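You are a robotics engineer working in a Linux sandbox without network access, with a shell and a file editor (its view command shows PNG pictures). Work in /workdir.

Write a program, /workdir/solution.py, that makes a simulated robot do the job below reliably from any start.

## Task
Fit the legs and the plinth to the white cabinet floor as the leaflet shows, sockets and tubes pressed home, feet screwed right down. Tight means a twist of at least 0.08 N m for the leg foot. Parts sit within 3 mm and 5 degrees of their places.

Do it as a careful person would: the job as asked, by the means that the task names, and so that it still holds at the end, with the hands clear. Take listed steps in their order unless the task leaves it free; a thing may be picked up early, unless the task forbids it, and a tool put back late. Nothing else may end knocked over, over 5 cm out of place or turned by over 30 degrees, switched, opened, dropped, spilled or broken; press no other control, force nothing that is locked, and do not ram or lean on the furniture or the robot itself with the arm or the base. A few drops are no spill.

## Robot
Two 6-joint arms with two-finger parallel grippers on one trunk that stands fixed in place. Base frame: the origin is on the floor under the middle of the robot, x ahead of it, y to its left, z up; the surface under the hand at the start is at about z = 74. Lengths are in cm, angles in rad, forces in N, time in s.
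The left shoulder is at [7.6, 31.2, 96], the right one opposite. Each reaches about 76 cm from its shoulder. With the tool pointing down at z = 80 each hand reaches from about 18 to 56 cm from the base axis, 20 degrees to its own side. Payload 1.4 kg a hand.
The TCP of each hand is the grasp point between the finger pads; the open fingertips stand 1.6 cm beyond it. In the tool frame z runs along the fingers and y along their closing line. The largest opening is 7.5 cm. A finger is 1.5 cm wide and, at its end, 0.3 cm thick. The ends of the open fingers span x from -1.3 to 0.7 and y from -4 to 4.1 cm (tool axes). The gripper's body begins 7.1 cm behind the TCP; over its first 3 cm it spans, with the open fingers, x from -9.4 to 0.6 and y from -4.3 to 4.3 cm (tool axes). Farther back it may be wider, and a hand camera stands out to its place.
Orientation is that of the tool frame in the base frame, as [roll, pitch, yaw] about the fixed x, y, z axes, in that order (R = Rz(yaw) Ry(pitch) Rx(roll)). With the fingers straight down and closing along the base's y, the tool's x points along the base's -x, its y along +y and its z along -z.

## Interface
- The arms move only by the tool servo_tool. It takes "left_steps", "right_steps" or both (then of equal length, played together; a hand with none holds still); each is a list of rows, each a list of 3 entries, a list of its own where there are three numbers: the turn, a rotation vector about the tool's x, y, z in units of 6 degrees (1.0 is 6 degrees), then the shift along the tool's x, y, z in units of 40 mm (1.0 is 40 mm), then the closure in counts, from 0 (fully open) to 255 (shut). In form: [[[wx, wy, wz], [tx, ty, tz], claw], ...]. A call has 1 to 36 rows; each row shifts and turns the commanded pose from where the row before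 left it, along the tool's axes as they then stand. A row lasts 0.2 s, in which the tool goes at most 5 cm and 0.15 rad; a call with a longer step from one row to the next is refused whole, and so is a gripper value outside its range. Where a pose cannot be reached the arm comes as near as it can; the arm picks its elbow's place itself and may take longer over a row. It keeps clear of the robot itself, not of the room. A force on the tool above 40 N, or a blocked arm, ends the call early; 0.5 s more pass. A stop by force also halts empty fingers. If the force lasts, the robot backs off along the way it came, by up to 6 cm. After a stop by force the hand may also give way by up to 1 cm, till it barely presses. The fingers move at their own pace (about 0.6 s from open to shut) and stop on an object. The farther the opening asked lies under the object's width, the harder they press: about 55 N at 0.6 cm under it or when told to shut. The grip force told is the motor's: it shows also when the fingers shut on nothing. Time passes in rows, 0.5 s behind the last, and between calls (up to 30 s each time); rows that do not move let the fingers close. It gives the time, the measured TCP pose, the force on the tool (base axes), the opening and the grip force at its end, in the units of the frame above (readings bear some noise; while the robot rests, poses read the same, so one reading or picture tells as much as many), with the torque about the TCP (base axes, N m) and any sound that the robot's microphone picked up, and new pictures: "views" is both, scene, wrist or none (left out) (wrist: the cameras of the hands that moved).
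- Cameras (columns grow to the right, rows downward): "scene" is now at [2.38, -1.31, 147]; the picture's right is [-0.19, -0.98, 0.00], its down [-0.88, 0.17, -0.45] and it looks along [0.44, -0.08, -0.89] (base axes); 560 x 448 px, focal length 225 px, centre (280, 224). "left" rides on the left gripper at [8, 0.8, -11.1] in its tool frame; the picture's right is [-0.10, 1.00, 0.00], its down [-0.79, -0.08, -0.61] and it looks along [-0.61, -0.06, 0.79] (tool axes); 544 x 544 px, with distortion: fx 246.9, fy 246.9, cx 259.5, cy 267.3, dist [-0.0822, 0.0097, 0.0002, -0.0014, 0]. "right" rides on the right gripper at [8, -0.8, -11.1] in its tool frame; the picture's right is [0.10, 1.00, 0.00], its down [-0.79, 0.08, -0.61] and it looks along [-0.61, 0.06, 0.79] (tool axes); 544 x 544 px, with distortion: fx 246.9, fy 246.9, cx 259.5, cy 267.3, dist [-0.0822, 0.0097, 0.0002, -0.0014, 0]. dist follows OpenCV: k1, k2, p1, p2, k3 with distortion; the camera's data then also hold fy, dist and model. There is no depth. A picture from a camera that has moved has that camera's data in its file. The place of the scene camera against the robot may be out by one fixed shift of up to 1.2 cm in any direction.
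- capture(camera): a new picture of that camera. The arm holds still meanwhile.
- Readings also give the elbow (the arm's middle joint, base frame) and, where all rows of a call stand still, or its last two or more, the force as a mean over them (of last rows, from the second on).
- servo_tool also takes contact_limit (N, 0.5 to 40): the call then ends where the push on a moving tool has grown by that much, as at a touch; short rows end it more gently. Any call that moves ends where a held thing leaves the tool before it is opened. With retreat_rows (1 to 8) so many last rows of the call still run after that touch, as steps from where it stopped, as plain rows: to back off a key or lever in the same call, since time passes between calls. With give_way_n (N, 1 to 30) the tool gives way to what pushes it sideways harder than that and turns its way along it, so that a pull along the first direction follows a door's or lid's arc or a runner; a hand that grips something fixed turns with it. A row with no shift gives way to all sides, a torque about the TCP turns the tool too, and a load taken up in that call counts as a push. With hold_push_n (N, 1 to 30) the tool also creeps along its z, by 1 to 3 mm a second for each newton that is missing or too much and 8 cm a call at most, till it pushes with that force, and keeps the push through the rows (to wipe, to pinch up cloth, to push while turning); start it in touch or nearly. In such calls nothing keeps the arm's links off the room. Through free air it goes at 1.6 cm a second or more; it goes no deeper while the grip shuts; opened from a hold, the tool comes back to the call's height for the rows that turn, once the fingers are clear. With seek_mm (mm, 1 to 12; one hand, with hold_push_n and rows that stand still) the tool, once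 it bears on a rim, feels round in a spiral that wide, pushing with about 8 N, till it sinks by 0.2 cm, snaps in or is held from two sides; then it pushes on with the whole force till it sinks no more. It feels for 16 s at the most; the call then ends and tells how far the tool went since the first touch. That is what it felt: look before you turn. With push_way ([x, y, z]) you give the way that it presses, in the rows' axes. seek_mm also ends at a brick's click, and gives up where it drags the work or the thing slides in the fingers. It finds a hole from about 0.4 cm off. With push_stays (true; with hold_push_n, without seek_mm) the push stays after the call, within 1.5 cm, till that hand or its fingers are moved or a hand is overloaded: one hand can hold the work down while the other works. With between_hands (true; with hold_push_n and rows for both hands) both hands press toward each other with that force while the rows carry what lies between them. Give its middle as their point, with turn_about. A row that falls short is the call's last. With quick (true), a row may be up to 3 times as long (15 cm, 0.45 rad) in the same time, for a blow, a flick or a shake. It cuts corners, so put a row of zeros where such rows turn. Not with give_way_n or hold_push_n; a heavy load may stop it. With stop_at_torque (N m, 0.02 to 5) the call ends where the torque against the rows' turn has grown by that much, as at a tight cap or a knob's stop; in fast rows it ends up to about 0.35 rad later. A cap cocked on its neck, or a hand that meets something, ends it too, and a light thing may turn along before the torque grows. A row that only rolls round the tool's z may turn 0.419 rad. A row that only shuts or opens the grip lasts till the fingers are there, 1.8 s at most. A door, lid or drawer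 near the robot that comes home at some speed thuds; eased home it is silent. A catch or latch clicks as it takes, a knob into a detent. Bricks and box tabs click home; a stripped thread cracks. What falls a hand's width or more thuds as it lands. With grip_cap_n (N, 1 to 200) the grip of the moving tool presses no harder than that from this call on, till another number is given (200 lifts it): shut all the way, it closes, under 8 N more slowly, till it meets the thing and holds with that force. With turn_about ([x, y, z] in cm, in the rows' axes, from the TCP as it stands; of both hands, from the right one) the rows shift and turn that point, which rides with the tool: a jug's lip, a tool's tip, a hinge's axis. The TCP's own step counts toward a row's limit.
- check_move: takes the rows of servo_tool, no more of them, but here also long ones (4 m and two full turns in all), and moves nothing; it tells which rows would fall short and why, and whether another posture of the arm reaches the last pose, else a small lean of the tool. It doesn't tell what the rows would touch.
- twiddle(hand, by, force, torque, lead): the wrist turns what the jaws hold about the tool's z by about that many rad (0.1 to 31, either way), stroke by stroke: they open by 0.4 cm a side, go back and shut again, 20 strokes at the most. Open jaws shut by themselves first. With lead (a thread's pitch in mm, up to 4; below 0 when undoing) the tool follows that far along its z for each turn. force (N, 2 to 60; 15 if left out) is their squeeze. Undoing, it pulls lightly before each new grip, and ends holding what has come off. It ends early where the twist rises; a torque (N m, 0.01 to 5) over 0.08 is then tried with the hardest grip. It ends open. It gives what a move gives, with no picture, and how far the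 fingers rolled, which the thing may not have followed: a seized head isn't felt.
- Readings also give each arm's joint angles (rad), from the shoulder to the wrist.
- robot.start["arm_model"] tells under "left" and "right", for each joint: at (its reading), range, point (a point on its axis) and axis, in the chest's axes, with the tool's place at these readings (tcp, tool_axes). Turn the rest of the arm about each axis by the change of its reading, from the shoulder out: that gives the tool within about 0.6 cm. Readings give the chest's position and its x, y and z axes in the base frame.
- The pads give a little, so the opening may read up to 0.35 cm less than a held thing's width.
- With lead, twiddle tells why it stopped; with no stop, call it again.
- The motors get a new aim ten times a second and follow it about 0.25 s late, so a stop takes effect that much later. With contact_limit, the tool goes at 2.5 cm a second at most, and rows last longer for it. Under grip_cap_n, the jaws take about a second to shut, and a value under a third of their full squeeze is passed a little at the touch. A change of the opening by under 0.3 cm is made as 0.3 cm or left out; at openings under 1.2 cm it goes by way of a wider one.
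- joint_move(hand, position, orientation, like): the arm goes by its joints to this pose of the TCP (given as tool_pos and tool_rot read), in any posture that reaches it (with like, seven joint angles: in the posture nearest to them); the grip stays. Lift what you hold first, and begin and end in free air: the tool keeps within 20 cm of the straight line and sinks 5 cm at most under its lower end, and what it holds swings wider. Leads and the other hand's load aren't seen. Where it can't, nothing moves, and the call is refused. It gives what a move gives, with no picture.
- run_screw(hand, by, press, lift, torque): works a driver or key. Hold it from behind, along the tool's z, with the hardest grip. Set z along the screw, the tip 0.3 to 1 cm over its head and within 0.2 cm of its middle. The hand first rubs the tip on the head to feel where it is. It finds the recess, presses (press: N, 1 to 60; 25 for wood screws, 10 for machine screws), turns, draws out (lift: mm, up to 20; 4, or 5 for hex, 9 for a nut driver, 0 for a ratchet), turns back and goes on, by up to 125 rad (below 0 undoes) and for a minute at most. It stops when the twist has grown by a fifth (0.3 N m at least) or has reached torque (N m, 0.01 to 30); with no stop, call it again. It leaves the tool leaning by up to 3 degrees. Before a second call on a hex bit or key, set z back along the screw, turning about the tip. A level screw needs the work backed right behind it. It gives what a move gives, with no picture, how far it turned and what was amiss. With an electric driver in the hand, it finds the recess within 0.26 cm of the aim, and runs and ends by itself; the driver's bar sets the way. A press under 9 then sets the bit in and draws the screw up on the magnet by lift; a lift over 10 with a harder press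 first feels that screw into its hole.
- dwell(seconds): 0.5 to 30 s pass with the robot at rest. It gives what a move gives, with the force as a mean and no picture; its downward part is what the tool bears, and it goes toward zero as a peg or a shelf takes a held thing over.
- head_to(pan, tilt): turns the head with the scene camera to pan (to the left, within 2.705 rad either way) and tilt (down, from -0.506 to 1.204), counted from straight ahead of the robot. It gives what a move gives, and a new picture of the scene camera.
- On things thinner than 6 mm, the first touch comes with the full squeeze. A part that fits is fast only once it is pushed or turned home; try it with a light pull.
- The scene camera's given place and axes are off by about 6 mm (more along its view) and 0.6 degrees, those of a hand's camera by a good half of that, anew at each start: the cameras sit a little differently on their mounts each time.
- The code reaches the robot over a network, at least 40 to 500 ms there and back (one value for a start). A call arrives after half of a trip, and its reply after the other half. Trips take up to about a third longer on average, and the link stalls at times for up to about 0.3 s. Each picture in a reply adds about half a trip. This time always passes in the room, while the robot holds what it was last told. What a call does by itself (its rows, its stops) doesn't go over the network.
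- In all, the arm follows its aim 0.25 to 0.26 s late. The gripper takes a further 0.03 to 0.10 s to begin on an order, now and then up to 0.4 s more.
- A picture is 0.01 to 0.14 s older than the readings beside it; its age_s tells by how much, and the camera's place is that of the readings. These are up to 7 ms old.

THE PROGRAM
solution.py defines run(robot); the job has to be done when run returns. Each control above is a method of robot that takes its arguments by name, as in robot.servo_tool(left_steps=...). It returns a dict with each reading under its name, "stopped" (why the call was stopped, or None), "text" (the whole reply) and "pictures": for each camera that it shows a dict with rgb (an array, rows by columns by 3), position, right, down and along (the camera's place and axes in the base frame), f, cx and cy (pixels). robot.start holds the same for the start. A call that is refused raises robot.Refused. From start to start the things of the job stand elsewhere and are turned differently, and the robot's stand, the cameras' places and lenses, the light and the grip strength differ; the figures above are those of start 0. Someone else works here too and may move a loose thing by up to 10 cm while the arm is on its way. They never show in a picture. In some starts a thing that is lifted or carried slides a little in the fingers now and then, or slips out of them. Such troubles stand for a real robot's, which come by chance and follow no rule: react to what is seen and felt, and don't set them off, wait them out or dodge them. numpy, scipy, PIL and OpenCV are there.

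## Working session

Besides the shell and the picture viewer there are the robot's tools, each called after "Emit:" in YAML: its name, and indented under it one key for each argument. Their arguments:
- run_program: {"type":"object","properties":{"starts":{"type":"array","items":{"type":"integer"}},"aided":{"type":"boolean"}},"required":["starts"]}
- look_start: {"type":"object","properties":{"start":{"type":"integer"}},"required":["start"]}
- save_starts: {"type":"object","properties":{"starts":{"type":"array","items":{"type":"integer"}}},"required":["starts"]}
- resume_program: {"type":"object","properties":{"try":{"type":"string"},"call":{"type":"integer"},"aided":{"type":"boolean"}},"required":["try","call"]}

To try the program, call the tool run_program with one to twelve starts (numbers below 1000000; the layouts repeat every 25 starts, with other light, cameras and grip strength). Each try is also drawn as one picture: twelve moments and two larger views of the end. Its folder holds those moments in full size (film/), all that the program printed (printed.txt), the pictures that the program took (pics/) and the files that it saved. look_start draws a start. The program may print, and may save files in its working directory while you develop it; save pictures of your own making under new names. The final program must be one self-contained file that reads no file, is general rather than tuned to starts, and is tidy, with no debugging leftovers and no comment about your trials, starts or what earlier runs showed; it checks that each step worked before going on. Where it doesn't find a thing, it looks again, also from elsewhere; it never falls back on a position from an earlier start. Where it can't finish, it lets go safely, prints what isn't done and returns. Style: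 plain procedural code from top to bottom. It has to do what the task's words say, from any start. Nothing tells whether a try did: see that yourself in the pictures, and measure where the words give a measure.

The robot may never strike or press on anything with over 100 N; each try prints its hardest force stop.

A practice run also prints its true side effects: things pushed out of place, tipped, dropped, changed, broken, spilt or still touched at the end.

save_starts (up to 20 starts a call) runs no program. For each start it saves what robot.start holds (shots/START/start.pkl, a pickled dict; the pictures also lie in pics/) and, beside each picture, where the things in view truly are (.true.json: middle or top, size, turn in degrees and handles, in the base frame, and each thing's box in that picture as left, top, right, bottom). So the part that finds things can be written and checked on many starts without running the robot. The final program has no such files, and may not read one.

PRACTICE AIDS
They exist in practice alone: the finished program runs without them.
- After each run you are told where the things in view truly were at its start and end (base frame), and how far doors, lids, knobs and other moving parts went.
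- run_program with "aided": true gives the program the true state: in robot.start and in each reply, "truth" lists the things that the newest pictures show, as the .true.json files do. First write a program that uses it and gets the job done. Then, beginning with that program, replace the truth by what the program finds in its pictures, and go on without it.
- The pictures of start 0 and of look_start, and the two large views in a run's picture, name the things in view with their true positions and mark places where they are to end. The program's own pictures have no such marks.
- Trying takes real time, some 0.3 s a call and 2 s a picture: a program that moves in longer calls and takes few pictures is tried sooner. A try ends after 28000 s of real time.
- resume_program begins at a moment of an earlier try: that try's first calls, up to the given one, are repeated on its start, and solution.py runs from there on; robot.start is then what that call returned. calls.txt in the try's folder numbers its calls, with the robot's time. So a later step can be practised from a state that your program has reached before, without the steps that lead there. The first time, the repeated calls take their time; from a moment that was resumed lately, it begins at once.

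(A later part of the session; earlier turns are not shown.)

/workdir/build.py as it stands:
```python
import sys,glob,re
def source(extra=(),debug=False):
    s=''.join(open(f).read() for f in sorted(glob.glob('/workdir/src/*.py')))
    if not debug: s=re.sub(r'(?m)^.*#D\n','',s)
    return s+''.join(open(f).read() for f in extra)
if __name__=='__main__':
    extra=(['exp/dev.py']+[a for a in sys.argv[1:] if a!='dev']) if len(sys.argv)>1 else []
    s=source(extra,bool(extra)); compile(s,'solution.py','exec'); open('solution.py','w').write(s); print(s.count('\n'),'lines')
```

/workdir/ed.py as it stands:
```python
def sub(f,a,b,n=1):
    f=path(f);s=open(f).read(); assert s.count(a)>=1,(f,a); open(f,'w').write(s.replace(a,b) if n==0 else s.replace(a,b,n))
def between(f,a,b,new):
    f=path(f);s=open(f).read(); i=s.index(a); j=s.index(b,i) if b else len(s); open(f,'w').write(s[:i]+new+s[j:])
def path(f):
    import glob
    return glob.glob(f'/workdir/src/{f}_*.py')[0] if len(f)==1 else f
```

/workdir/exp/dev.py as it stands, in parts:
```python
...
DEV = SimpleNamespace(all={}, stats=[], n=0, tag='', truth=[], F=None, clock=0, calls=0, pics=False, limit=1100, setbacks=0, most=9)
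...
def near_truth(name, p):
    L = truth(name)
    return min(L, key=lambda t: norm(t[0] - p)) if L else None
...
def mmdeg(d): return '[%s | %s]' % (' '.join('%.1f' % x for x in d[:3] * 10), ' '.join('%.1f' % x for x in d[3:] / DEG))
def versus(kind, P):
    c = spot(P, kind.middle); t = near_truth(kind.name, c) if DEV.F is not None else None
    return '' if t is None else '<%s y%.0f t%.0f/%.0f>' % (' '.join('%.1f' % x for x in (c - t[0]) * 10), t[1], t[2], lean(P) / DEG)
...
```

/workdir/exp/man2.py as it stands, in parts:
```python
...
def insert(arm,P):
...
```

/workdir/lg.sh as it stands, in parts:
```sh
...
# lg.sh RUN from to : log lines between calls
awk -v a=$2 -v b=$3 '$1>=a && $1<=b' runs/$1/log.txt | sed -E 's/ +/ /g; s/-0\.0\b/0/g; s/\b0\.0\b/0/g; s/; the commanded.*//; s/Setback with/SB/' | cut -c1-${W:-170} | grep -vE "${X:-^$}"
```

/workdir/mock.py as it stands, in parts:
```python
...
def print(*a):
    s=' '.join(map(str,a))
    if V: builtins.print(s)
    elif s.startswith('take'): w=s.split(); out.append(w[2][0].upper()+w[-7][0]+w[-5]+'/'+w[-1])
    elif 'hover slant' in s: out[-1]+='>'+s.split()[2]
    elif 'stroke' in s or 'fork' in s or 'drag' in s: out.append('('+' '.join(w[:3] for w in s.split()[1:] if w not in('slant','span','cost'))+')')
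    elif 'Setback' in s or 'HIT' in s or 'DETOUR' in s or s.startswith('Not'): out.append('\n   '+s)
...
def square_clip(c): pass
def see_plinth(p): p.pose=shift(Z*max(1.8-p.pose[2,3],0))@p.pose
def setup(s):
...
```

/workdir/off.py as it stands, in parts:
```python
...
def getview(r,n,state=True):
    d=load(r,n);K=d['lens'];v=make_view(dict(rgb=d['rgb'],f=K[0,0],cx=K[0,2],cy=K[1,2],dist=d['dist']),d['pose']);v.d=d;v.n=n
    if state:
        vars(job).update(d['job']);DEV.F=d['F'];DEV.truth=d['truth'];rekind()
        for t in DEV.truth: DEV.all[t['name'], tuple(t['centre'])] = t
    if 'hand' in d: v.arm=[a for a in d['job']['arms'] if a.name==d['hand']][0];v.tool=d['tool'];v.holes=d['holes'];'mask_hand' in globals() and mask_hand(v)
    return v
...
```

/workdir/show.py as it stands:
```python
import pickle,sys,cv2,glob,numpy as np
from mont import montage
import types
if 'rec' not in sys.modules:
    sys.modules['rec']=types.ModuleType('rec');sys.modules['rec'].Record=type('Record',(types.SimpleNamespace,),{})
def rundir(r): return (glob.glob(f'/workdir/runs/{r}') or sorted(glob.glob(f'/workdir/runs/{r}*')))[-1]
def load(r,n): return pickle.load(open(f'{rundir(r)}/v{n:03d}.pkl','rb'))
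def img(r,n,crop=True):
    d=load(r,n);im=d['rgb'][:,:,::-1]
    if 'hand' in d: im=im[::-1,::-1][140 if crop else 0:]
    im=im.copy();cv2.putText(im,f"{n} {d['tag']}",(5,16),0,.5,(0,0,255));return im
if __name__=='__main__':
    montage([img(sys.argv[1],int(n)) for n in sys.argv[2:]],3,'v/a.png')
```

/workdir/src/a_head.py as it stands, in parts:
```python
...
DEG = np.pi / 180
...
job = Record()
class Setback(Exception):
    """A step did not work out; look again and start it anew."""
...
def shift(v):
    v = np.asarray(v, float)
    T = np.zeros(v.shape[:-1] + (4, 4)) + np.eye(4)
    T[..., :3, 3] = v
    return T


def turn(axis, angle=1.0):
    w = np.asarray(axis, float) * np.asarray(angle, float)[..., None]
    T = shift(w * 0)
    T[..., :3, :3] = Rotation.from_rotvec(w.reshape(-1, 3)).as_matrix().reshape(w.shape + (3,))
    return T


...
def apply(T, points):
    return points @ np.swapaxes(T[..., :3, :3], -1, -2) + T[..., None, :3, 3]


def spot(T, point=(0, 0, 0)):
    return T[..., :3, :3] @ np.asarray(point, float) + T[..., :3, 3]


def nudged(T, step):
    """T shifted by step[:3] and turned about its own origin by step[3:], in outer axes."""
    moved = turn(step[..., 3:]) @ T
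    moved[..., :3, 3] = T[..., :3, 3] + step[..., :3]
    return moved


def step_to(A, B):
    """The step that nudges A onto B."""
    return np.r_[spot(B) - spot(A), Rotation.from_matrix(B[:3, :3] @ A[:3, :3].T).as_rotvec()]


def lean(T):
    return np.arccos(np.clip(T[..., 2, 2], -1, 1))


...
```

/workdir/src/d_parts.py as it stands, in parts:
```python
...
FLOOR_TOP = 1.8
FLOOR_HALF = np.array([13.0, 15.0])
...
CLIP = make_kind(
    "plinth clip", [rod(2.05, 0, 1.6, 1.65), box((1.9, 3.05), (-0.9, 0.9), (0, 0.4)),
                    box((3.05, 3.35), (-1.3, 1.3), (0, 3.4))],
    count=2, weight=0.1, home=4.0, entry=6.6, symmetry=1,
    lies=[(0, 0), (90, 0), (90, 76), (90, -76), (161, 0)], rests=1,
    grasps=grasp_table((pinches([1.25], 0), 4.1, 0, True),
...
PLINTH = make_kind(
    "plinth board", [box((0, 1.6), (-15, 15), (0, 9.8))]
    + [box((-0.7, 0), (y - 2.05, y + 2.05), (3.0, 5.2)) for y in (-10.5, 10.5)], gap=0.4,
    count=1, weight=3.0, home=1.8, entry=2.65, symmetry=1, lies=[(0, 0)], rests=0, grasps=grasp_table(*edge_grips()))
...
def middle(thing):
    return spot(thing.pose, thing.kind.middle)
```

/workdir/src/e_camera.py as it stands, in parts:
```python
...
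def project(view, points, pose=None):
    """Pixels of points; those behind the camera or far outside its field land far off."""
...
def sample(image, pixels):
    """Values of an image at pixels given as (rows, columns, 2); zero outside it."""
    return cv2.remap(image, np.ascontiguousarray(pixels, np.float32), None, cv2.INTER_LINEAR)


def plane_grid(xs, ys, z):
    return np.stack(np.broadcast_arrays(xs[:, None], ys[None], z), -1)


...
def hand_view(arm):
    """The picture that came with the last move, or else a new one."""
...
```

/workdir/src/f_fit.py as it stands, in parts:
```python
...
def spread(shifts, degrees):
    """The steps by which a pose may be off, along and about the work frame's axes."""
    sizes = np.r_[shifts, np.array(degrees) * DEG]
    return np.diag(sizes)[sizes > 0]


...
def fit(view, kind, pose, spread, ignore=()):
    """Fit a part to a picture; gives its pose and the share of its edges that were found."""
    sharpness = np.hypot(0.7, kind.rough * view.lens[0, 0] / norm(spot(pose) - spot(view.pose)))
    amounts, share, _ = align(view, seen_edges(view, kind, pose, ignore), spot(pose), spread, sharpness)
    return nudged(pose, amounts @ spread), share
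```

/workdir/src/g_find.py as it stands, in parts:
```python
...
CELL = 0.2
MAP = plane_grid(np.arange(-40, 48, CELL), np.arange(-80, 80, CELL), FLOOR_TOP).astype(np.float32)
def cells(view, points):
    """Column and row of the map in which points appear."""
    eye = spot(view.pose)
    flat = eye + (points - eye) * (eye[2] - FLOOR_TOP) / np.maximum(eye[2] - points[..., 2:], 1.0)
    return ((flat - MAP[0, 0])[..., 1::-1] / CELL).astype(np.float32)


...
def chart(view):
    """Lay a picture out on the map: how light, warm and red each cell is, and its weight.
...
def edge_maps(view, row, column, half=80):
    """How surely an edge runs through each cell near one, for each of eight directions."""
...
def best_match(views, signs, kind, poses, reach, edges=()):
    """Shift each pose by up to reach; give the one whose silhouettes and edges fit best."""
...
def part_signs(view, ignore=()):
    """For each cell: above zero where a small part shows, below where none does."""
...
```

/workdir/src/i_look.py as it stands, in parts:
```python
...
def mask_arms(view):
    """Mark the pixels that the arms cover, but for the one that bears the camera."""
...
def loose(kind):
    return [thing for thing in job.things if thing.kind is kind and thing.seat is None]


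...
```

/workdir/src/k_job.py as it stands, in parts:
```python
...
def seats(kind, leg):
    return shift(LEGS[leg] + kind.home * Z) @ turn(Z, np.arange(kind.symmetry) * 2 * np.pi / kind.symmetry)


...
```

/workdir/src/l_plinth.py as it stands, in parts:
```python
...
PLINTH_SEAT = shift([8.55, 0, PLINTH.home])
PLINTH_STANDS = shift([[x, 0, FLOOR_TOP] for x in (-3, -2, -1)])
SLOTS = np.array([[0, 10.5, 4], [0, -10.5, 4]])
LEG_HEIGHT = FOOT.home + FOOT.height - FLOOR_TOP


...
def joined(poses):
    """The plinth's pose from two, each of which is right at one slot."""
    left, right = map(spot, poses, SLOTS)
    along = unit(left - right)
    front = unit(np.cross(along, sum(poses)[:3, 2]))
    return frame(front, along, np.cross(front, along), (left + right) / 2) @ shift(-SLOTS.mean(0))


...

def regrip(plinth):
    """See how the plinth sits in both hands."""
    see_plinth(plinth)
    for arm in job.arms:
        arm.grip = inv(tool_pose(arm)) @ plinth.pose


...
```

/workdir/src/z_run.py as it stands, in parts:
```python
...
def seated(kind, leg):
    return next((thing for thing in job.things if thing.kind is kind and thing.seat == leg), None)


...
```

View /workdir/v/a.png

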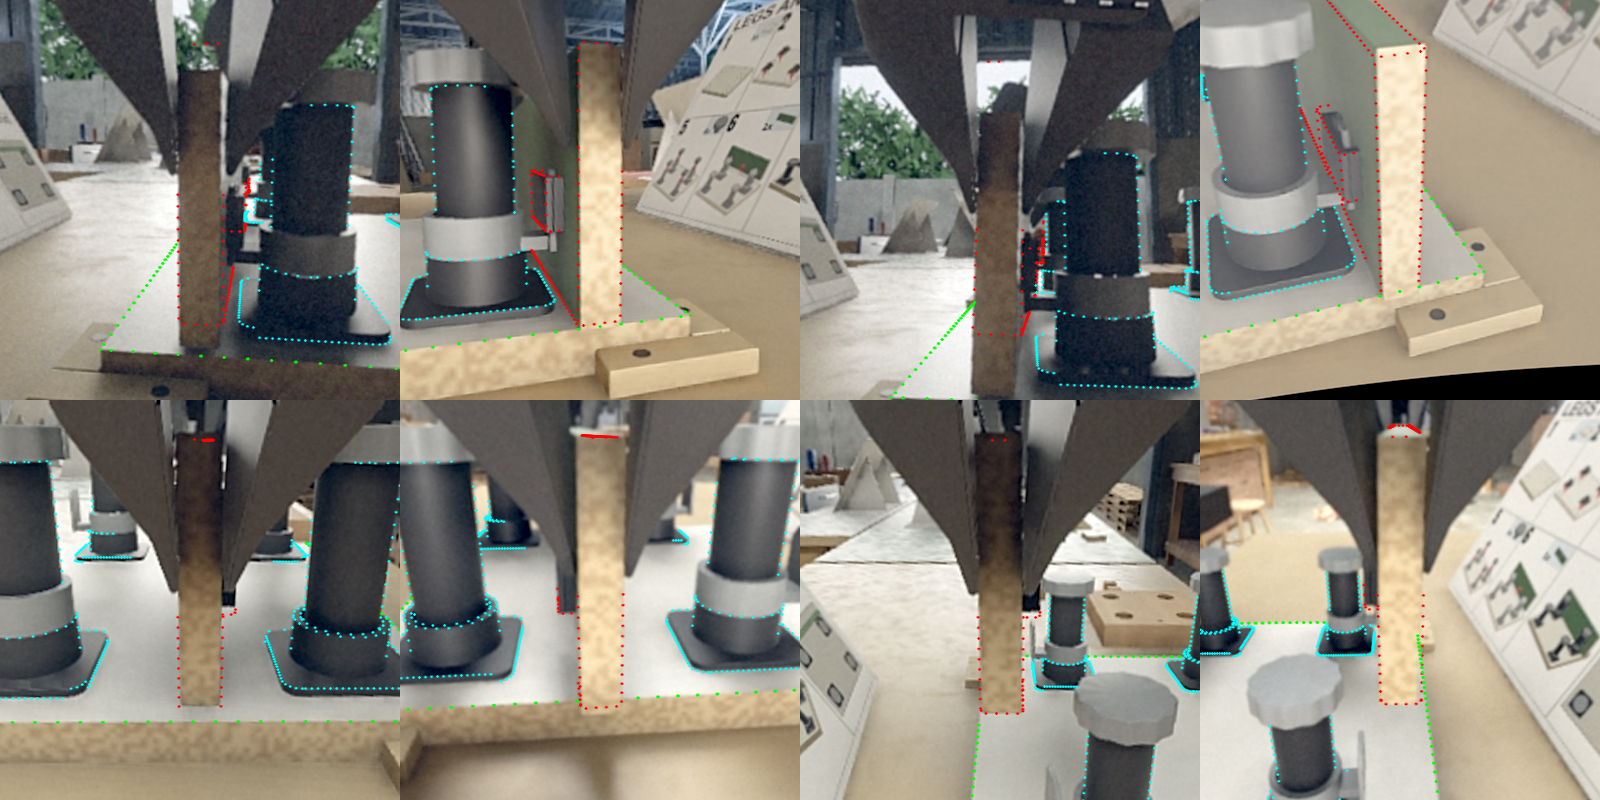

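```bash
cd /workdir
for s in 0 1 3 16 18; do echo == $s; grep -E "clip [01] v|nudge|fork|see v" runs/028_start$s/log.txt | sed -E 's/ +/ /g; s/\] \[[^]]*\] seat/] seat/' | cut -c1-130 | awk '!/see v/ || NR%1==0' | cut -d' ' -f2,4- ; done
```

```text
== 0
671 clip 0 v128 2 yaw 0 merit -0.3 <0.5 -2.0 -0.0 y-89 t0/0>
673 clip 0 v129 3 yaw 0 merit -11.1 <0.5 -2.0 -0.0 y-89 t0/0>
673 clip 0 v129 3 yaw 0 merit -11.1 <0.5 -2.0 -0.0 y-89 t0/0>
678 clip 1 v131 2 yaw 3 merit 25.6 <-1.5 1.3 -0.0 y-87 t0/0>
678 fork left 12 60 cost 2.2
680 fork right 22 55 cost 2.9
684 see v133 [0.67 0.71] seat [-118.9 -2.7 -0.6 | 0.3 0.1 0.2] <1.2 2.1 -0.6 y-90 t0/0>
689 see v135 [0.71 0.59] seat [-119.2 -4.4 0.3 | -0.1 -0.1 0.1] <0.7 0.7 0.3 y-90 t0/0>
690 see v137 [0.68 0.72] seat [-116.7 -1.0 114.4 | -0.2 -0.9 -0.1] <0.5 0.2 -0.5 y-90 t0/1>
691 see v139 [0.71 0.74] seat [13.4 3.6 116.6 | 0.5 0.7 -0.1] <0.9 1.2 2.6 y-90 t0/1>
692 see v141 [0.76 0.62] seat [14.6 -1.5 53.6 | 1.1 -3.0 -0.6] <1.1 0.5 1.8 y-91 t4/3>
695 see v143 [0.67 0.46] seat [1.4 1.6 18.6 | 0.4 -4.1 -0.2] <-0.1 1.2 1.8 y-91 t4/4>
697 see v145 [0.77 0.59] seat [1.1 -1.8 1.0 | -0.0 -0.3 -0.7] <0.8 0.1 1.1 y-91 t0/0>
699 see v147 [0.73 0.51] seat [2.1 1.8 0.5 | -0.1 -0.7 -0.1] <0.4 -0.1 0.5 y-90 t1/1>
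701 see v149 [0.72 0.55] seat [1.4 0.5 0.6 | -0.2 -0.4 0.1] <1.1 1.7 0.6 y-90 t0/0>
704 see v151 [0.69 0.58] seat [1.6 1.0 -0.6 | 0.2 -0.1 0.1] <1.5 1.8 -0.6 y-90 t0/0>
== 1
614 clip 0 v122 2 yaw 3 merit 20.1 <0.5 0.3 -0.0 y-89 t0/0>
620 clip 1 v124 2 yaw 0 merit 35.1 <0.5 2.0 -0.0 y-89 t0/0>
620 fork left 7 40 cost 1.0
622 fork right 5 40 cost 0.9
626 see v126 [0.61 0.76] seat [-114.8 1.0 -2.1 | 0.4 0.0 0.5] <1.2 1.7 -2.1 y-90 t0/0>
631 see v128 [0.75 0.68] seat [-114.5 1.9 -2.4 | 1.2 -0.1 0.0] <1.4 0.9 -2.4 y-90 t0/1>
632 see v130 [0.74 0.74] seat [-114.1 1.6 111.9 | -0.1 -0.3 0.5] <0.7 1.7 -3.1 y-90 t1/0>
633 see v132 [0.7 0.78] seat [12.5 0.2 115.9 | 0.2 0.1 -0.1] <0.6 2.0 -2.1 y-90 t1/0>
634 see v134 [0.71 0.72] seat [11.3 1.1 48.0 | 0.5 -2.2 -0.1] <0.4 2.7 -2.9 y-90 t2/2>
637 see v136 [0.71 0.77] seat [0.3 -0.2 19.2 | -0.6 -3.0 -0.2] <0.7 2.3 -2.6 y-90 t3/3>
639 see v138 [0.63 0.74] seat [1.4 1.0 -3.2 | 0.8 -0.7 -0.6] <-0.2 1.3 -5.2 y-90 t1/1>
642 see v140 [0.51 0.75] seat [1.8 1.1 -1.5 | 0.6 -0.3 0.0] <0.5 1.6 -1.5 y-90 t0/1>
== 3
643 clip 0 v125 2 yaw 0 merit 23.6 <-0.5 0.0 -0.0 y-90 t0/0>
648 clip 1 v127 2 yaw -3 merit 23.6 <-1.5 -0.3 -0.0 y-90 t0/0>
648 fork left 10 45 cost 1.3
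650 fork right 15 40 cost 1.6
654 see v129 [0.73 0.66] seat [-116.0 1.1 -1.1 | 0.5 -0.1 0.2] <0.9 -0.3 -1.1 y-90 t0/1>
659 see v131 [0.8 0.73] seat [-115.9 -0.5 0.3 | -0.3 -0.5 0.3] <0.7 -0.2 0.3 y-90 t0/1>
660 see v133 [0.77 0.75] seat [-114.9 2.4 115.6 | -0.7 -0.4 0.2] <0.8 0.0 2.7 y-90 t0/1>
661 see v135 [0.79 0.73] seat [13.7 1.1 116.2 | -1.0 0.0 -0.3] <0.7 -1.1 3.2 y-90 t1/1>
662 see v137 [0.79 0.74] seat [11.5 -2.9 50.1 | -0.7 -2.3 0.1] <0.5 -1.3 4.2 y-90 t2/2>
665 see v139 [0.65 0.64] seat [0.3 -1.6 15.7 | 0.1 -3.4 -0.1] <0.4 -2.7 3.9 y-90 t4/3>
667 see v141 [0.62 0.56] seat [-0.0 -1.2 5.2 | -2.3 0.3 -0.2] <0.2 -2.3 3.1 y-90 t1/2>
669 see v143 [0.64 0.56] seat [-0.2 -2.6 6.1 | -3.2 -0.5 -0.1] <-0.6 -2.9 5.1 y-90 t1/3>
671 see v145 [0.67 0.61] seat [0.3 -1.5 6.9 | -1.9 -0.9 -0.3] <-0.4 -3.9 3.0 y-90 t1/2>
673 see v147 [0.71 0.52] seat [-1.0 -3.9 6.7 | -4.1 0.7 -0.3] <-0.4 -5.4 5.6 y-90 t1/4>
676 see v149 [0.65 0.59] seat [-0.2 -1.3 6.5 | -3.0 -0.1 -0.1] <-0.3 -2.7 6.4 y-90 t0/3>
680 clip 0 v149 0 yaw 0 merit 0.0 <-1.5 -3.0 -0.0 y-87 t0/0>
680 clip 0 v149 0 yaw 0 merit 0.0 <-1.5 -3.0 -0.0 y-87 t0/0>
680 clip 0 v149 0 yaw 0 merit 0.0 <-1.5 -3.0 -0.0 y-87 t0/0>
680 clip 1 v149 0 yaw 0 merit 0.0 <-1.5 -3.0 -0.0 y-87 t0/0>
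680 clip 1 v149 0 yaw 0 merit 0.0 <-1.5 -3.0 -0.0 y-87 t0/0>
680 clip 1 v149 0 yaw 0 merit 0.0 <-1.5 -3.0 -0.0 y-87 t0/0>
680 fork left 10 55 cost 2.0
682 fork right 15 40 cost 2.8
686 see v151 [0.62 0.71] seat [0.6 4.0 -0.3 | 0.9 -0.4 0.3] <0.2 -0.8 -0.3 y-90 t0/1>
691 see v153 [0.68 0.65] seat [0.5 4.4 -0.6 | -0.1 -0.4 0.6] <1.1 0.5 -0.5 y-90 t0/0>
692 see v155 [0.7 0.7] seat [2.3 2.2 113.7 | 1.4 -1.6 0.7] <0.9 0.0 -0.2 y-89 t1/2>
693 see v157 [0.76 0.7 ] seat [11.9 0.8 113.5 | 0.1 -0.3 0.4] <0.6 -0.2 -0.5 y-90 t0/0>
694 see v159 [0.74 0.73] seat [14.7 0.1 51.4 | 1.0 -2.5 0.3] <0.6 0.2 -1.5 y-90 t2/3>
697 see v161 [0.74 0.59] seat [0.2 -0.8 17.7 | -1.7 -2.4 -0.1] <1.1 1.7 0.8 y-90 t2/3>
699 see v163 [0.59 0.59] seat [1.3 -3.1 3.5 | -1.8 -0.0 -0.3] <0.3 0.5 3.4 y-90 t1/2>
701 see v165 [0.7 0.55] seat [1.4 -0.6 4.6 | -2.1 -0.3 -0.2] <0.2 -0.8 4.6 y-90 t1/2>
703 see v167 [0.61 0.6 ] seat [1.3 0.2 5.6 | -1.1 -0.2 -0.1] <0.2 -0.9 4.6 y-90 t1/1>
705 see v169 [0.6 0.64] seat [1.6 -0.7 4.2 | -1.8 -1.2 0.1] <0.5 -1.2 4.2 y-90 t1/2>
708 see v171 [0.58 0.62] seat [1.2 2.1 -1.1 | 0.4 -0.3 0.4] <1.0 -0.2 -1.1 y-90 t0/0>
== 16
2613 0 v186 2 yaw 6 merit 9.2 <-0.5 0.7 -0.0 y-87 t0/0>
2624 0 v188 4 yaw 3 merit 22.9 <-0.5 0.3 -0.0 y-87 t0/0>
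2641 1 v190 2 yaw -6 merit 10.1 <-1.5 0.3 -1.0 y-95 t1/0>
2641 left 15 70 cost 3.2
2649 right 32 60 cost 5.6
2658 v192 [0.77 0.62] seat [-117.3 -8.1 -0.4 | 0.2 0.0 0.6] <1.8 -1.3 -0.5 y-90 t0/0>
2670 v194 [0.74 0.67] seat [-117.6 -8.2 0.6 | 0.3 0.1 1.0] <1.5 -1.3 0.6 y-89 t0/0>
2675 v196 [0.75 0.73] seat [-116.9 -5.7 112.3 | -0.2 -0.5 0.5] <0.7 -0.5 0.3 y-90 t1/1>
2680 v198 [0.7 0.75] seat [14.0 3.2 119.1 | -0.1 -0.8 -0.1] <1.3 -0.8 0.2 y-91 t1/1>
2684 v200 [0.68 0.7 ] seat [13.2 -1.8 53.7 | -0.9 -3.1 0.1] <0.6 -0.0 -0.1 y-90 t3/3>
2691 v202 [0.7 0.69] seat [0.7 -0.4 21.1 | -0.3 -3.5 0.1] <0.7 -0.1 0.3 y-90 t3/4>
2697 v204 [0.67 0.72] seat [11.0 1.4 48.9 | 0.5 -2.1 0.2] <1.1 0.0 -0.0 y-90 t2/2>
2704 v206 [0.7 0.67] seat [1.0 -2.6 20.3 | -0.5 -4.5 0.2] <1.1 -1.2 0.5 y-90 t4/5>
2708 v208 [0.72 0.72] seat [-0.0 0.6 0.6 | 0.1 0.1 -0.3] <1.1 -0.5 0.6 y-91 t0/0>
2714 v210 [0.75 0.67] seat [0.8 -0.5 -0.3 | 0.0 -0.2 -0.4] <0.7 -1.6 -0.3 y-91 t0/0>
== 18
747 clip 0 v135 2 yaw -6 merit 24.9 <0.5 1.3 -0.0 y-91 t0/0>
752 clip 1 v137 2 yaw -3 merit 23.3 <0.5 1.7 -0.0 y-91 t0/0>
752 fork left 15 55 cost 2.2
754 fork right 12 50 cost 1.7
758 see v139 [0.72 0.67] seat [-114.4 2.0 -0.5 | 0.1 -0.2 0.2] <0.4 -0.1 -0.5 y-90 t0/0>
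763 see v141 [0.65 0.61] seat [-114.7 2.4 -0.0 | 0.1 -0.5 0.1] <-0.1 0.3 -0.0 y-90 t0/0>
764 see v143 [0.67 0.77] seat [-112.9 3.7 115.9 | 0.8 -1.5 -0.8] <-0.2 -0.1 0.0 y-91 t1/2>
765 see v145 [0.71 0.7 ] seat [7.5 -2.1 115.2 | 0.5 1.4 -0.5] <0.6 -0.6 0.1 y-91 t1/1>
766 see v147 [0.79 0.65] seat [13.1 1.3 50.2 | 0.3 -2.0 -0.3] <0.4 -1.0 0.4 y-90 t2/2>
769 see v149 [0.65 0.6 ] seat [0.6 -2.7 19.5 | -0.8 -3.5 -0.0] <0.6 -0.0 -0.3 y-90 t4/4>
771 see v151 [0.67 0.59] seat [1.9 1.0 0.1 | 0.3 -1.0 -0.5] <0.0 0.7 0.2 y-91 t0/1>
774 see v153 [0.71 0.63] seat [1.3 0.1 -0.5 | 0.1 -0.4 -0.7] <0.9 -0.1 -0.5 y-91 t0/0>
```

```bash
cd /workdir && cat > /tmp/p.py <<'EOF'
import sys; sys.path.insert(0,'/workdir')
from ed import *
between('l','def see_plinth(','def regrip','''def end_signs(view, pose, shifts):
    """How plainly the lower and the upper edge of the plinth's near end show, for each of these shifts."""
    signs = 0
    for height, inward in [(0, Z), (PLINTH.height, -Z)]:
        edge = np.linspace([0.35, 15 * view.arm.side, height], [1.25, 15 * view.arm.side, height], 7) + shifts[:, None]
        outside, inside, *deeper = (
            np.log(sample(view.smooth, project(view, apply(pose, edge + depth * inward))).mean(1) + 15)
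            for depth in (-0.08, 0.08, 0.4, 0.8, 1.4))
        step = norm(outside - inside, axis=1)
        signs = signs + step / (step + 0.2) - 0.5 * np.minimum(norm(deeper - inside, axis=2).max(0), 1)
    return signs


def place_plinth(plinth, views):
    """The plinth's pose by a view of each end, and the least share of its edges that were found."""
    poses = [fit(view, PLINTH, plinth.pose, spread([0.3, 0, 0], [0, 2, 0.5]), [plinth])[0] for view in views]
    shifts = plane_grid(np.arange(-1.5, 1.51, 0.05), np.arange(-2.2, 2.21, 0.04), 0)[..., [2, 0, 1]]
    signs = [end_signs(view, pose, shifts.reshape(-1, 3)).reshape(shifts.shape[:2]) - 0.05 * norm(shifts, axis=2)
             for view, pose in zip(views, poses)]
    along = sum(sign.max(1) for sign in signs).argmax()
    pose = joined([pose @ shift(shifts[along, sign[along].argmax()]) for pose, sign in zip(poses, signs)])
    poses, shares = zip(*(fit(view, PLINTH, pose, spread([0.1, 0.02, 0.02], [0, 1, 0.3]), [plinth]) for view in views))
    return joined(poses), min(shares)


def see_plinth(plinth):
    """Set the plinth's pose by what each hand's camera shows of its own end."""
    pose, share = place_plinth(plinth, [hand_view(arm) for arm in job.arms])
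    print(f'    see v{DEV.n - 1} {share:.2f}', mmdeg(step_to(plinth.pose, pose)), 'seat', mmdeg(step_to(PLINTH_SEAT, pose)), versus(PLINTH, pose))  #D
    if share < 0.35:
        job.things.remove(plinth)
        raise Setback("the plinth is not where it should be")
    plinth.pose = pose


''')
sub('l','''SLOTS = np.array([[0, 10.5, 4], [0, -10.5, 4]])
''','''SLOTS = np.array([[0, 10.5, 4], [0, -10.5, 4]])
ENDS = np.array([[0, 15, 4], [0, -15, 4]])
''')
sub('l','''each of which is right at one slot."""
    left, right = map(spot, poses, SLOTS)''','''each of which is right at one end."""
    left, right = map(spot, poses, ENDS)''')
sub('l','shift(-SLOTS.mean(0))','shift(-ENDS.mean(0))')
EOF
python3 /tmp/p.py; cat > pl.py <<'EOF'
# offline test of place_plinth on all logged 'see' pairs
import sys
exec(open('off.py').read())
rng=np.random.default_rng(0);E=[]
for r in sys.argv[1:]:
    ns=[int(x) for x in re.findall(r'see v(\d+)',open(rundir(r)+'/log.txt').read())];out=''
    for n in ns:
        a=getview(r,n-1);b=getview(r,n);p=[t for t in job.things if t.kind is PLINTH][0]
        tr=near_truth('plinth board',middle(p))
        if tr is None or tr[2]>8: continue
        p.pose=shift((tr[0]-middle(p))*[0,1,1])@p.pose
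        p.pose=nudged(p.pose,np.r_[0,0,0,-np.arcsin(p.pose[2,1]),0,0]);p.pose=nudged(p.pose,rng.uniform(-1,1,6)*[.2,.9,.7,3*DEG,1*DEG,0])
        pose,share=place_plinth(p,[a,b]);e=(spot(pose,PLINTH.middle)-tr[0])*10;E.append(np.r_[e,lean(pose)/DEG-tr[2],share])
        if abs(e).max()>1.8 or abs(E[-1][3])>1.2: out+=f' v{n} {e.round(1)} t{tr[2]}/{lean(pose)/DEG:.1f} s{share:.2f};'
    print(r,len(ns),out)
E=np.array(E);print(np.median(E,0),E.std(0),E[:,4].min())
EOF
time python3 pl.py 026_start2 028_start{0,1,3,9,16,18,20} | cut -c1-400
```

```text
026_start2 8  v126 [ -0.8 -13.2   0.4] t0/1.0 s0.46; v130 [-0.2  1.2 -0.3] t1/2.8 s0.54; v132 [ 0.4  3.6 -2.1] t1/0.5 s0.48; v134 [-0.1  0.1  0.8] t1/2.3 s0.61; v136 [-0.8 -0.3 -0.2] t2/3.7 s0.47; v138 [-0.5  1.9  0.2] t0/0.2 s0.48; v140 [  1.7 -12.9  -0.1] t0/0.9 s0.41;
028_start0 10  v135 [ -1.7 -16.2  -0.6] t0/2.1 s0.52; v137 [-0.   0.6 -0.7] t0/1.5 s0.63; v139 [ 2.9 -0.8  3.9] t0/2.1 s0.46; v141 [ 2.8 21.2  6.9] t4/3.6 s0.44; v151 [ 0.9 22.2 -1.8] t0/0.8 s0.42;
028_start1 8  v126 [1.  3.4 0.1] t0/1.0 s0.41; v128 [0.9 2.2 6. ] t0/2.5 s0.45; v130 [ 0.3 -2.4 -0.4] t1/1.5 s0.29; v136 [ 0.4 -4.5  1.2] t3/3.9 s0.35; v138 [ 0.4 -3.   0. ] t1/0.9 s0.33; v140 [ 0.4 -3.8 -0.5] t0/0.8 s0.52;
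028_start3 22  v129 [  0.8 -15.9   0.5] t0/2.0 s0.36; v133 [ 1.  -1.8  0.3] t0/0.5 s0.51; v135 [ 0.4 -3.7  0.2] t1/0.8 s0.52; v137 [ 0.3 -0.3  0.2] t2/3.4 s0.63; v139 [ 1.4 19.9 -5.6] t4/5.3 s0.38; v141 [-0.3 -2.4  0.4] t1/0.1 s0.53; v145 [-0.1  2.1 -0.2] t1/1.8 s0.52; v147 [-0.3 -2.8 -0.7] t1/0.6 s0.52; v149 [-0.6 -4.2 -1.6] t0/0.7 s0.54; v155 [ 0.1 -1.1  0.2] t1/2.5 s0.54; v157 [ 0.1 -1.9  0.6] 
028_start9 4  v129 [0.6 5.4 0.1] t0/1.4 s0.45;
028_start16 10  v192 [ 0.9  3.  -1.1] t0/0.3 s0.60; v194 [ 0.4  2.8 -8.2] t0/3.1 s0.39; v196 [  4.7 -11.4   6.2] t1/3.2 s0.37; v200 [ 0.2  1.8 -0.2] t3/3.0 s0.56; v202 [0.3 1.8 0.5] t3/3.4 s0.64; v208 [0.7 2.5 0.7] t0/0.2 s0.65; v210 [ -2.2  -7.5 -10.4] t0/4.0 s0.49;
028_start18 8  v139 [-0.3 -1.9  0.2] t0/0.5 s0.54; v147 [-0.4 -2.4  3.7] t2/2.7 s0.51; v149 [ -0.4 -10.    3.8] t4/2.5 s0.39; v153 [-0.6  9.1  9.2] t0/3.7 s0.47;
028_start20 11  v135 [  2.  -13.2  -0.3] t0/0.7 s0.46; v139 [1.4 6.8 1.3] t3/1.2 s0.56; v141 [ 0.1 -2.7  0.1] t3/3.2 s0.63; v143 [-0.4 -1.4  0.4] t3/4.6 s0.60; v145 [-0.6 -2.1  0.7] t4/4.1 s0.30; v149 [-0.3 -2.7  1.2] t1/1.1 s0.37; v151 [ 1.   8.6 -7.1] t2/2.1 s0.55; v153 [ 0.   1.9 -0.6] t1/1.1 s0.47; v155 [0.8 2.6 2.6] t0/1.6 s0.49;
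[ 0.18 -0.74  0.18  0.69  0.49] [0.93 6.24 2.63 0.99 0.09] 0.2739766694333858
real	0m14.594s
user	0m25.562s
sys	0m0.320s
```

```bash
cd /workdir; cat > /tmp/q.py <<'EOF'
exec(open('off.py').read())
ims=[]
for r,n in [('026_start2',126),('026_start2',140),('028_start0',135),('028_start0',141),('028_start0',151),('028_start1',136),('028_start3',129),('028_start3',139),('028_start16',194),('028_start16',210),('028_start18',149),('028_start20',135)]:
    a=getview(r,n-1);b=getview(r,n);p=[t for t in job.things if t.kind is PLINTH][0]
    tr=near_truth('plinth board',middle(p))
    p.pose=shift((tr[0]-middle(p))*[0,1,1])@p.pose;p.pose=nudged(p.pose,np.r_[0,0,0,-np.arcsin(p.pose[2,1]),0,0])
    for v in(a,b):
        pose=fit(v,PLINTH,p.pose,spread([0.3,0,0],[0,2,.5]),[p])[0]
        g=plane_grid(np.arange(12,-2.2,-.025),np.arange(-.8,2.4,.025),15*v.arm.side)[...,[1,2,0]]
        im=np.ascontiguousarray(((sample(v.rgb,project(v,apply(pose,g)))/255)**.7*255).astype(np.uint8)[:,:,::-1]);im[[88,480],:15]=im[[88,480],-15:]=(0,0,255);im[:,-2:]=255*(v is b)
        ims.append(im)
cv2.imwrite('v/a.png',np.vstack([np.hstack(ims[:12]),np.hstack(ims[12:])]))
EOF
python3 /tmp/q.py | cut -c1-220
```

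```text
(no output)
```

View /workdir/v/a.png

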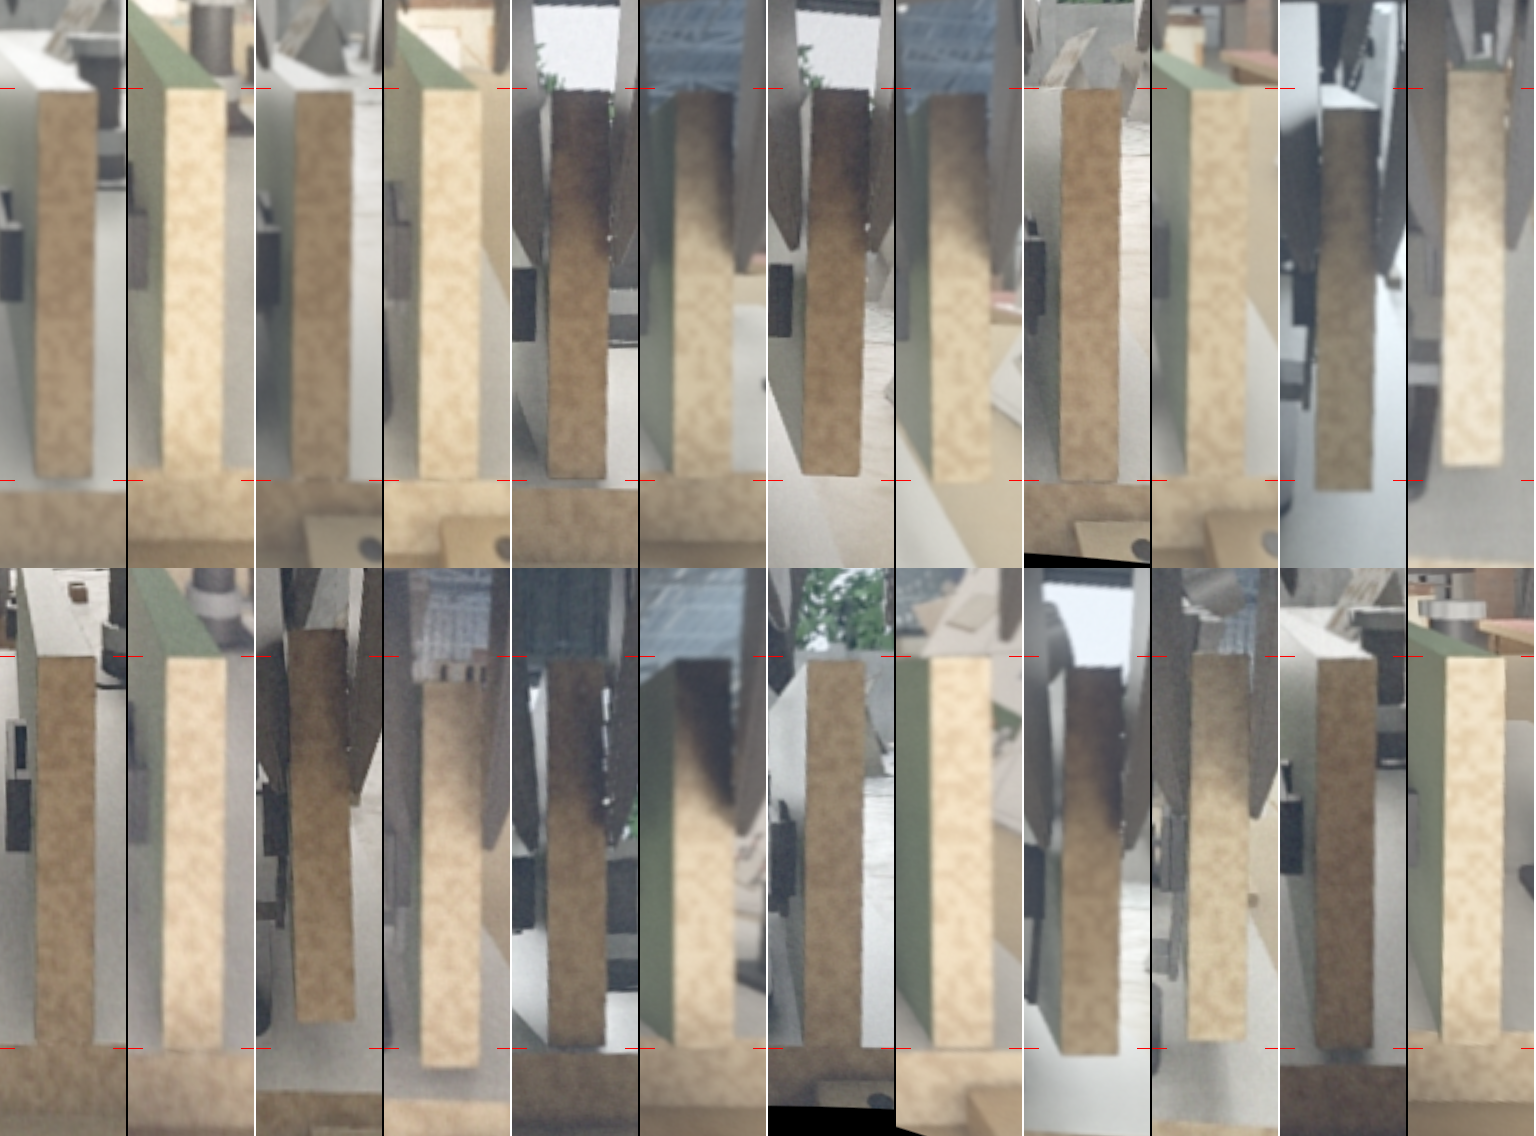

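```bash
cd /workdir && cat > /tmp/p.py <<'EOF'
import sys; sys.path.insert(0,'/workdir')
from ed import *
between('l','def end_signs(','def see_plinth','''def end_signs(view, pose, shifts):
    """How well the plinth's near end fits the picture and the cabinet floor, for each of these shifts.

    Its lower edge does not show against the side of the cabinet floor, which is of the same board.
    """
    signs, up = [], pose[:3, 2]
    lower = apply(pose, np.linspace([0.35, 15 * view.arm.side, 0], [1.25, 15 * view.arm.side, 0], 7)) + shifts[:, None]
    for edge, inward in [(lower, up), (lower + PLINTH.height * up, -up)]:
        outside, inside, *deeper = (np.log(sample(view.smooth, project(view, edge + depth * inward)).mean(1) + 15)
                                    for depth in (-0.08, 0.08, 0.3, 0.6))
        step, uneven = norm(outside - inside, axis=1), norm(deeper - inside, axis=2).max(0)
        signs.append(step / (step + 0.12 + uneven))
    middles = lower.mean(1)
    behind = MAP[0, 0, 1] + CELL * cells(view, middles)[:, 0]
    gap = middles[:, 2] - FLOOR_TOP
    merged = (abs(behind) > FLOOR_HALF[1] - 0.15) & (gap < 0.15)
    return np.maximum(signs[0], 0.45 * merged) + signs[1] + np.interp(gap, [-0.4, -0.05, 0.05, 0.2], [-1, 0.15, 0.15, 0])


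def place_plinth(plinth, views):
    """The plinth's pose by a view of each end, and the least share of its edges that were found."""
    poses = [fit(view, PLINTH, plinth.pose, spread([0.3, 0.3, 0.3], [0, 2, 0]), [plinth])[0] for view in views]
    poses = [shift((spot(plinth.pose) - spot(pose)) * Y) @ pose for pose in poses]
    shifts = plane_grid(np.arange(-1.5, 1.51, 0.05), np.arange(-2.2, 2.21, 0.04), 0)[..., [2, 0, 1]]
    signs = [end_signs(view, pose, shifts.reshape(-1, 3)).reshape(shifts.shape[:2]) - abs(shifts) @ [0, 0.1, 0.05]
             for view, pose in zip(views, poses)]
    along = sum(sign.max(1) for sign in signs).argmax()
    pose = joined([shift(shifts[along, sign[along].argmax()]) @ pose for pose, sign in zip(poses, signs)])
    poses, shares = zip(*(fit(view, PLINTH, pose, spread([0.2, 0.1, 0.05], [0, 1.5, 0.5]), [plinth]) for view in views))
    return joined(poses), min(shares)


''')
EOF
python3 /tmp/p.py; time python3 pl.py 026_start2 028_start{0,1,3,9,16,18,20} | cut -c1-400
```

```text
026_start2 8  v136 [-0.7  0.4 -0.2] t2/3.4 s0.58; v138 [-0.3  2.   0.1] t0/0.2 s0.51;
028_start0 10  v135 [ 0.4  2.7 -0.5] t0/0.3 s0.65; v137 [-0.2 -0.1  8.1] t0/3.6 s0.42; v139 [-1.4 -2.4  3.7] t0/2.0 s0.57; v141 [ 2.4 20.6  6.7] t4/3.9 s0.46;
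028_start1 8  v132 [ 0.5 -2.5  0.7] t1/1.7 s0.46; v134 [ 0.5 -2.8  0.3] t2/2.7 s0.42; v136 [ 0.5 -3.   0.3] t3/3.8 s0.49;
028_start3 22  v135 [ 0.3 -2.  -0. ] t1/0.7 s0.60; v139 [ 0.9  9.3 -2.7] t4/4.7 s0.49; v145 [-0.3  2.5 -0.5] t1/2.2 s0.59; v147 [-0.3 -1.8 -0.3] t1/0.6 s0.57; v159 [ 0.3 -6.9  0.6] t2/2.4 s0.59;
028_start9 4 
028_start16 10  v196 [-0.3  0.8  8.2] t1/3.7 s0.37; v202 [  0.9   1.1 -10.4] t3/5.6 s0.45; v204 [ 1.4  2.2 -2.7] t2/1.9 s0.52; v208 [0.7 2.6 0.8] t0/0.3 s0.68; v210 [-0.2 -2.7 -0.3] t0/0.2 s0.63;
028_start18 8  v143 [-0.   7.1 -1.1] t1/2.1 s0.52; v147 [-0.3 -1.9  4. ] t2/2.4 s0.55;
028_start20 11  v139 [1.4 7.2 1.2] t3/1.2 s0.56; v147 [ 0.3 -2.1 -0.1] t0/0.3 s0.47; v151 [0.5 5.4 0.4] t2/1.5 s0.54; v155 [0.9 1.6 2.7] t0/1.7 s0.51;
[ 0.36  0.09 -0.07  0.3   0.56] [0.57 3.13 2.08 0.74 0.07] 0.37411178902414305
real	0m11.809s
user	0m22.699s
sys	0m0.211s
```

```bash
cd /workdir && cat > /tmp/p.py <<'EOF'
import sys; sys.path.insert(0,'/workdir')
from ed import *
between('l','def end_signs(','def see_plinth','''def end_signs(view, pose, shifts):
    """How well the plinth's near end fits the picture and the cabinet floor, for each of these shifts.

    Its lower and upper edge are the first that are met from its middle outward, but the lower
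    one does not show against the side of the cabinet floor, which is of the same board.
    """
    end, eye, signs = 15 * view.arm.side, spot(inv(pose), spot(view.pose)), []
    for height, outward in [(0, -1), (PLINTH.height, 1)]:
        ladder = np.arange(-2.6, 3, 0.04)
        rungs = plane_grid(height + outward * ladder, np.linspace(0.4, 1.2, 9), end)[..., [1, 2, 0]]
        colours = np.log(sample(view.smooth, project(view, apply(pose, rungs))).mean(1) + 15)
        colours += colours - colours.mean(1, keepdims=True)
        steps = norm(colours[4:] - colours[:-4], axis=1)
        first = steps / (steps + 0.05 + np.maximum.accumulate(np.r_[np.full(7, 0.1), steps[:-7]]))
        corners = shifts @ pose[:3, :3] + [0.8, end, height]
        seen_at = eye[2] + (corners[..., 2] - eye[2]) * (end - eye[1]) / (corners[..., 1] - eye[1])
        signs.append(np.interp(outward * (seen_at - height), ladder[2:-2], first))
    lower = spot(pose, [0.8, end, 0]) + shifts
    gap = lower[..., 2] - FLOOR_TOP
    merged = (abs(MAP[0, 0, 1] + CELL * cells(view, lower)[..., 0]) > FLOOR_HALF[1] - 0.15) & (gap < 0.15)
    return np.maximum(signs[0], 0.45 * merged) + signs[1] + np.interp(gap, [-0.4, -0.05, 0.05, 0.2], [-1, 0.15, 0.15, 0])


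def place_plinth(plinth, views):
    """The plinth's pose by a view of each end, and the least share of its edges that were found."""
    shifts = plane_grid(np.arange(-1.5, 1.51, 0.05), np.arange(-2, 2.01, 0.04), 0)[..., [2, 0, 1]]
    poses = [fit(view, PLINTH, plinth.pose, spread([0.3, 0.3, 0.3], [0, 2, 0]), [plinth])[0] for view in views]
    for _ in range(2):
        poses = [shift((spot(plinth.pose, end) - spot(pose, end)) * [0, 1, 1]) @ pose for pose, end in zip(poses, ENDS)]
        signs = [end_signs(view, pose, shifts) - abs(shifts) @ [0, 0.15, 0.15] for view, pose in zip(views, poses)]
        along = sum(sign.max(1) for sign in signs).argmax()
        pose = joined([shift(shifts[along, sign[along].argmax()]) @ pose for pose, sign in zip(poses, signs)])
        poses, shares = zip(*(fit(view, PLINTH, pose, spread([0.25, 0.1, 0.05], [0, 2, 0.5]), [plinth]) for view in views))
    return joined(poses), min(shares)


''')
EOF
python3 /tmp/p.py; sed -i 's/rng.uniform(-1,1,6)\*/float(os.environ.get("S",1))*rng.uniform(-1,1,6)*/; s/max()>1.8/max()>2.5/; s/>1.2:/>1.5:/' pl.py; python3 pl.py 026_start2 028_start{0,1,3,9,16,18,20} | cut -c1-400;  S=0.3 python3 pl.py 026_start2 028_start{0,1,3,9,16,18,20} | cut -c1-400
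```

```text
026_start2 8  v130 [-0.1  0.3  0.3] t1/2.5 s0.64;
028_start0 10 
028_start1 8 
028_start3 22  v131 [ 1.6 10.1 -0.2] t0/0.4 s0.52;
028_start9 4 
028_start16 10 
028_start18 8 
028_start20 11  v155 [1.  0.2 2.9] t0/1.7 s0.46;
[ 0.39  0.2  -0.07  0.34  0.58] [0.46 1.3  0.5  0.49 0.07] 0.3901681228180478
026_start2 8  v130 [-0.1  0.4  0.3] t1/2.6 s0.63;
028_start0 10 
028_start1 8 
028_start3 22 
028_start9 4 
028_start16 10 
028_start18 8 
028_start20 11  v155 [ 0.2 -6.6  0.7] t0/0.9 s0.56;
[ 0.37  0.16 -0.12  0.29  0.6 ] [0.44 1.03 0.38 0.47 0.07] 0.3895288096373673
```

```bash
cd /workdir; cat > cy.py <<'EOF'
# offline test of the clip yaw estimate
import sys
exec(open('off.py').read())
E=[]
for r in sys.argv[1:]:
    L=list(dict.fromkeys(re.findall(r'clip (\d) v(\d+) (\d) yaw .* y(-?\d+) t([012])/',open(rundir(r)+'/log.txt').read())));out=''
    for leg,n,c,y,t in [list(map(int,l)) for l in L]:
        if not c: continue
        views=[chart(mask_arms(getview(r,k))) for k in range(n-c+1,n+1)]
        if any(abs(middle(p)[0]-9)<3 for p in loose(PLINTH)): continue
        clip=seated(CLIP,leg);poses=seats(CLIP,leg)@turn(Z,np.arange(0,360,3)*DEG)
        S=[part_signs(view,[clip]) for view in views]
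        edges=[(edge_maps(view,*cells(view,middle(clip))[::-1].astype(int)),view.unexplained) for view in views]
        row=[]
        for f in (1,.3,0):
            best=best_match(views,[np.maximum(s,f*s) for s in S],CLIP,poses,CELL,edges)
            row+=[(np.arctan2(best.pose[1,0],best.pose[0,0])/DEG-y-90+180)%360-180,best.merit]
            if f==.3:
                P=max(poses,key=lambda pose:pose[:3,0]@best.pose[:3,0])
        fits=[fit(v,CLIP,P,spread([.05,.05,.05],[0,0,6]),[clip]) for v in views]
        e=[((np.arctan2(p[1,0],p[0,0])/DEG-y-90+180)%360-180) for p,s in fits]
        row+=[np.average(e,weights=[s**4+1e-6 for p,s in fits])]
        E.append(row);out+=' (%d: %s)'%(y+90,' '.join('%.0f'%x for x in row))
    print(r[4:],out)
print(np.std(E,0))
EOF
python3 cy.py 025_start2 026_start2 028_start{0,1,3,9,12,16,18,20} | cut -c1-330
```

```text
Traceback (most recent call last):
  File "/workdir/cy.py", line 9, in <module>
    views=[chart(mask_arms(getview(r,k))) for k in range(n-c+1,n+1)]
                           ~~~~~~~^^^^^
  File "<string>", line 9, in getview
  File "<string>", line 2455, in rekind
AttributeError: 'Record' object has no attribute 'name'
```

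```bash
cd /workdir && python3 cy.py 026_start2 028_start{0,1,3,9,12,16,18,20} 2>&1 | cut -c1-330
```

```text
Traceback (most recent call last):
  File "/workdir/cy.py", line 9, in <module>
    views=[chart(mask_arms(getview(r,k))) for k in range(n-c+1,n+1)]
                           ~~~~~~~^^^^^
  File "<string>", line 9, in getview
  File "<string>", line 2455, in rekind
AttributeError: 'Record' object has no attribute 'name'
```

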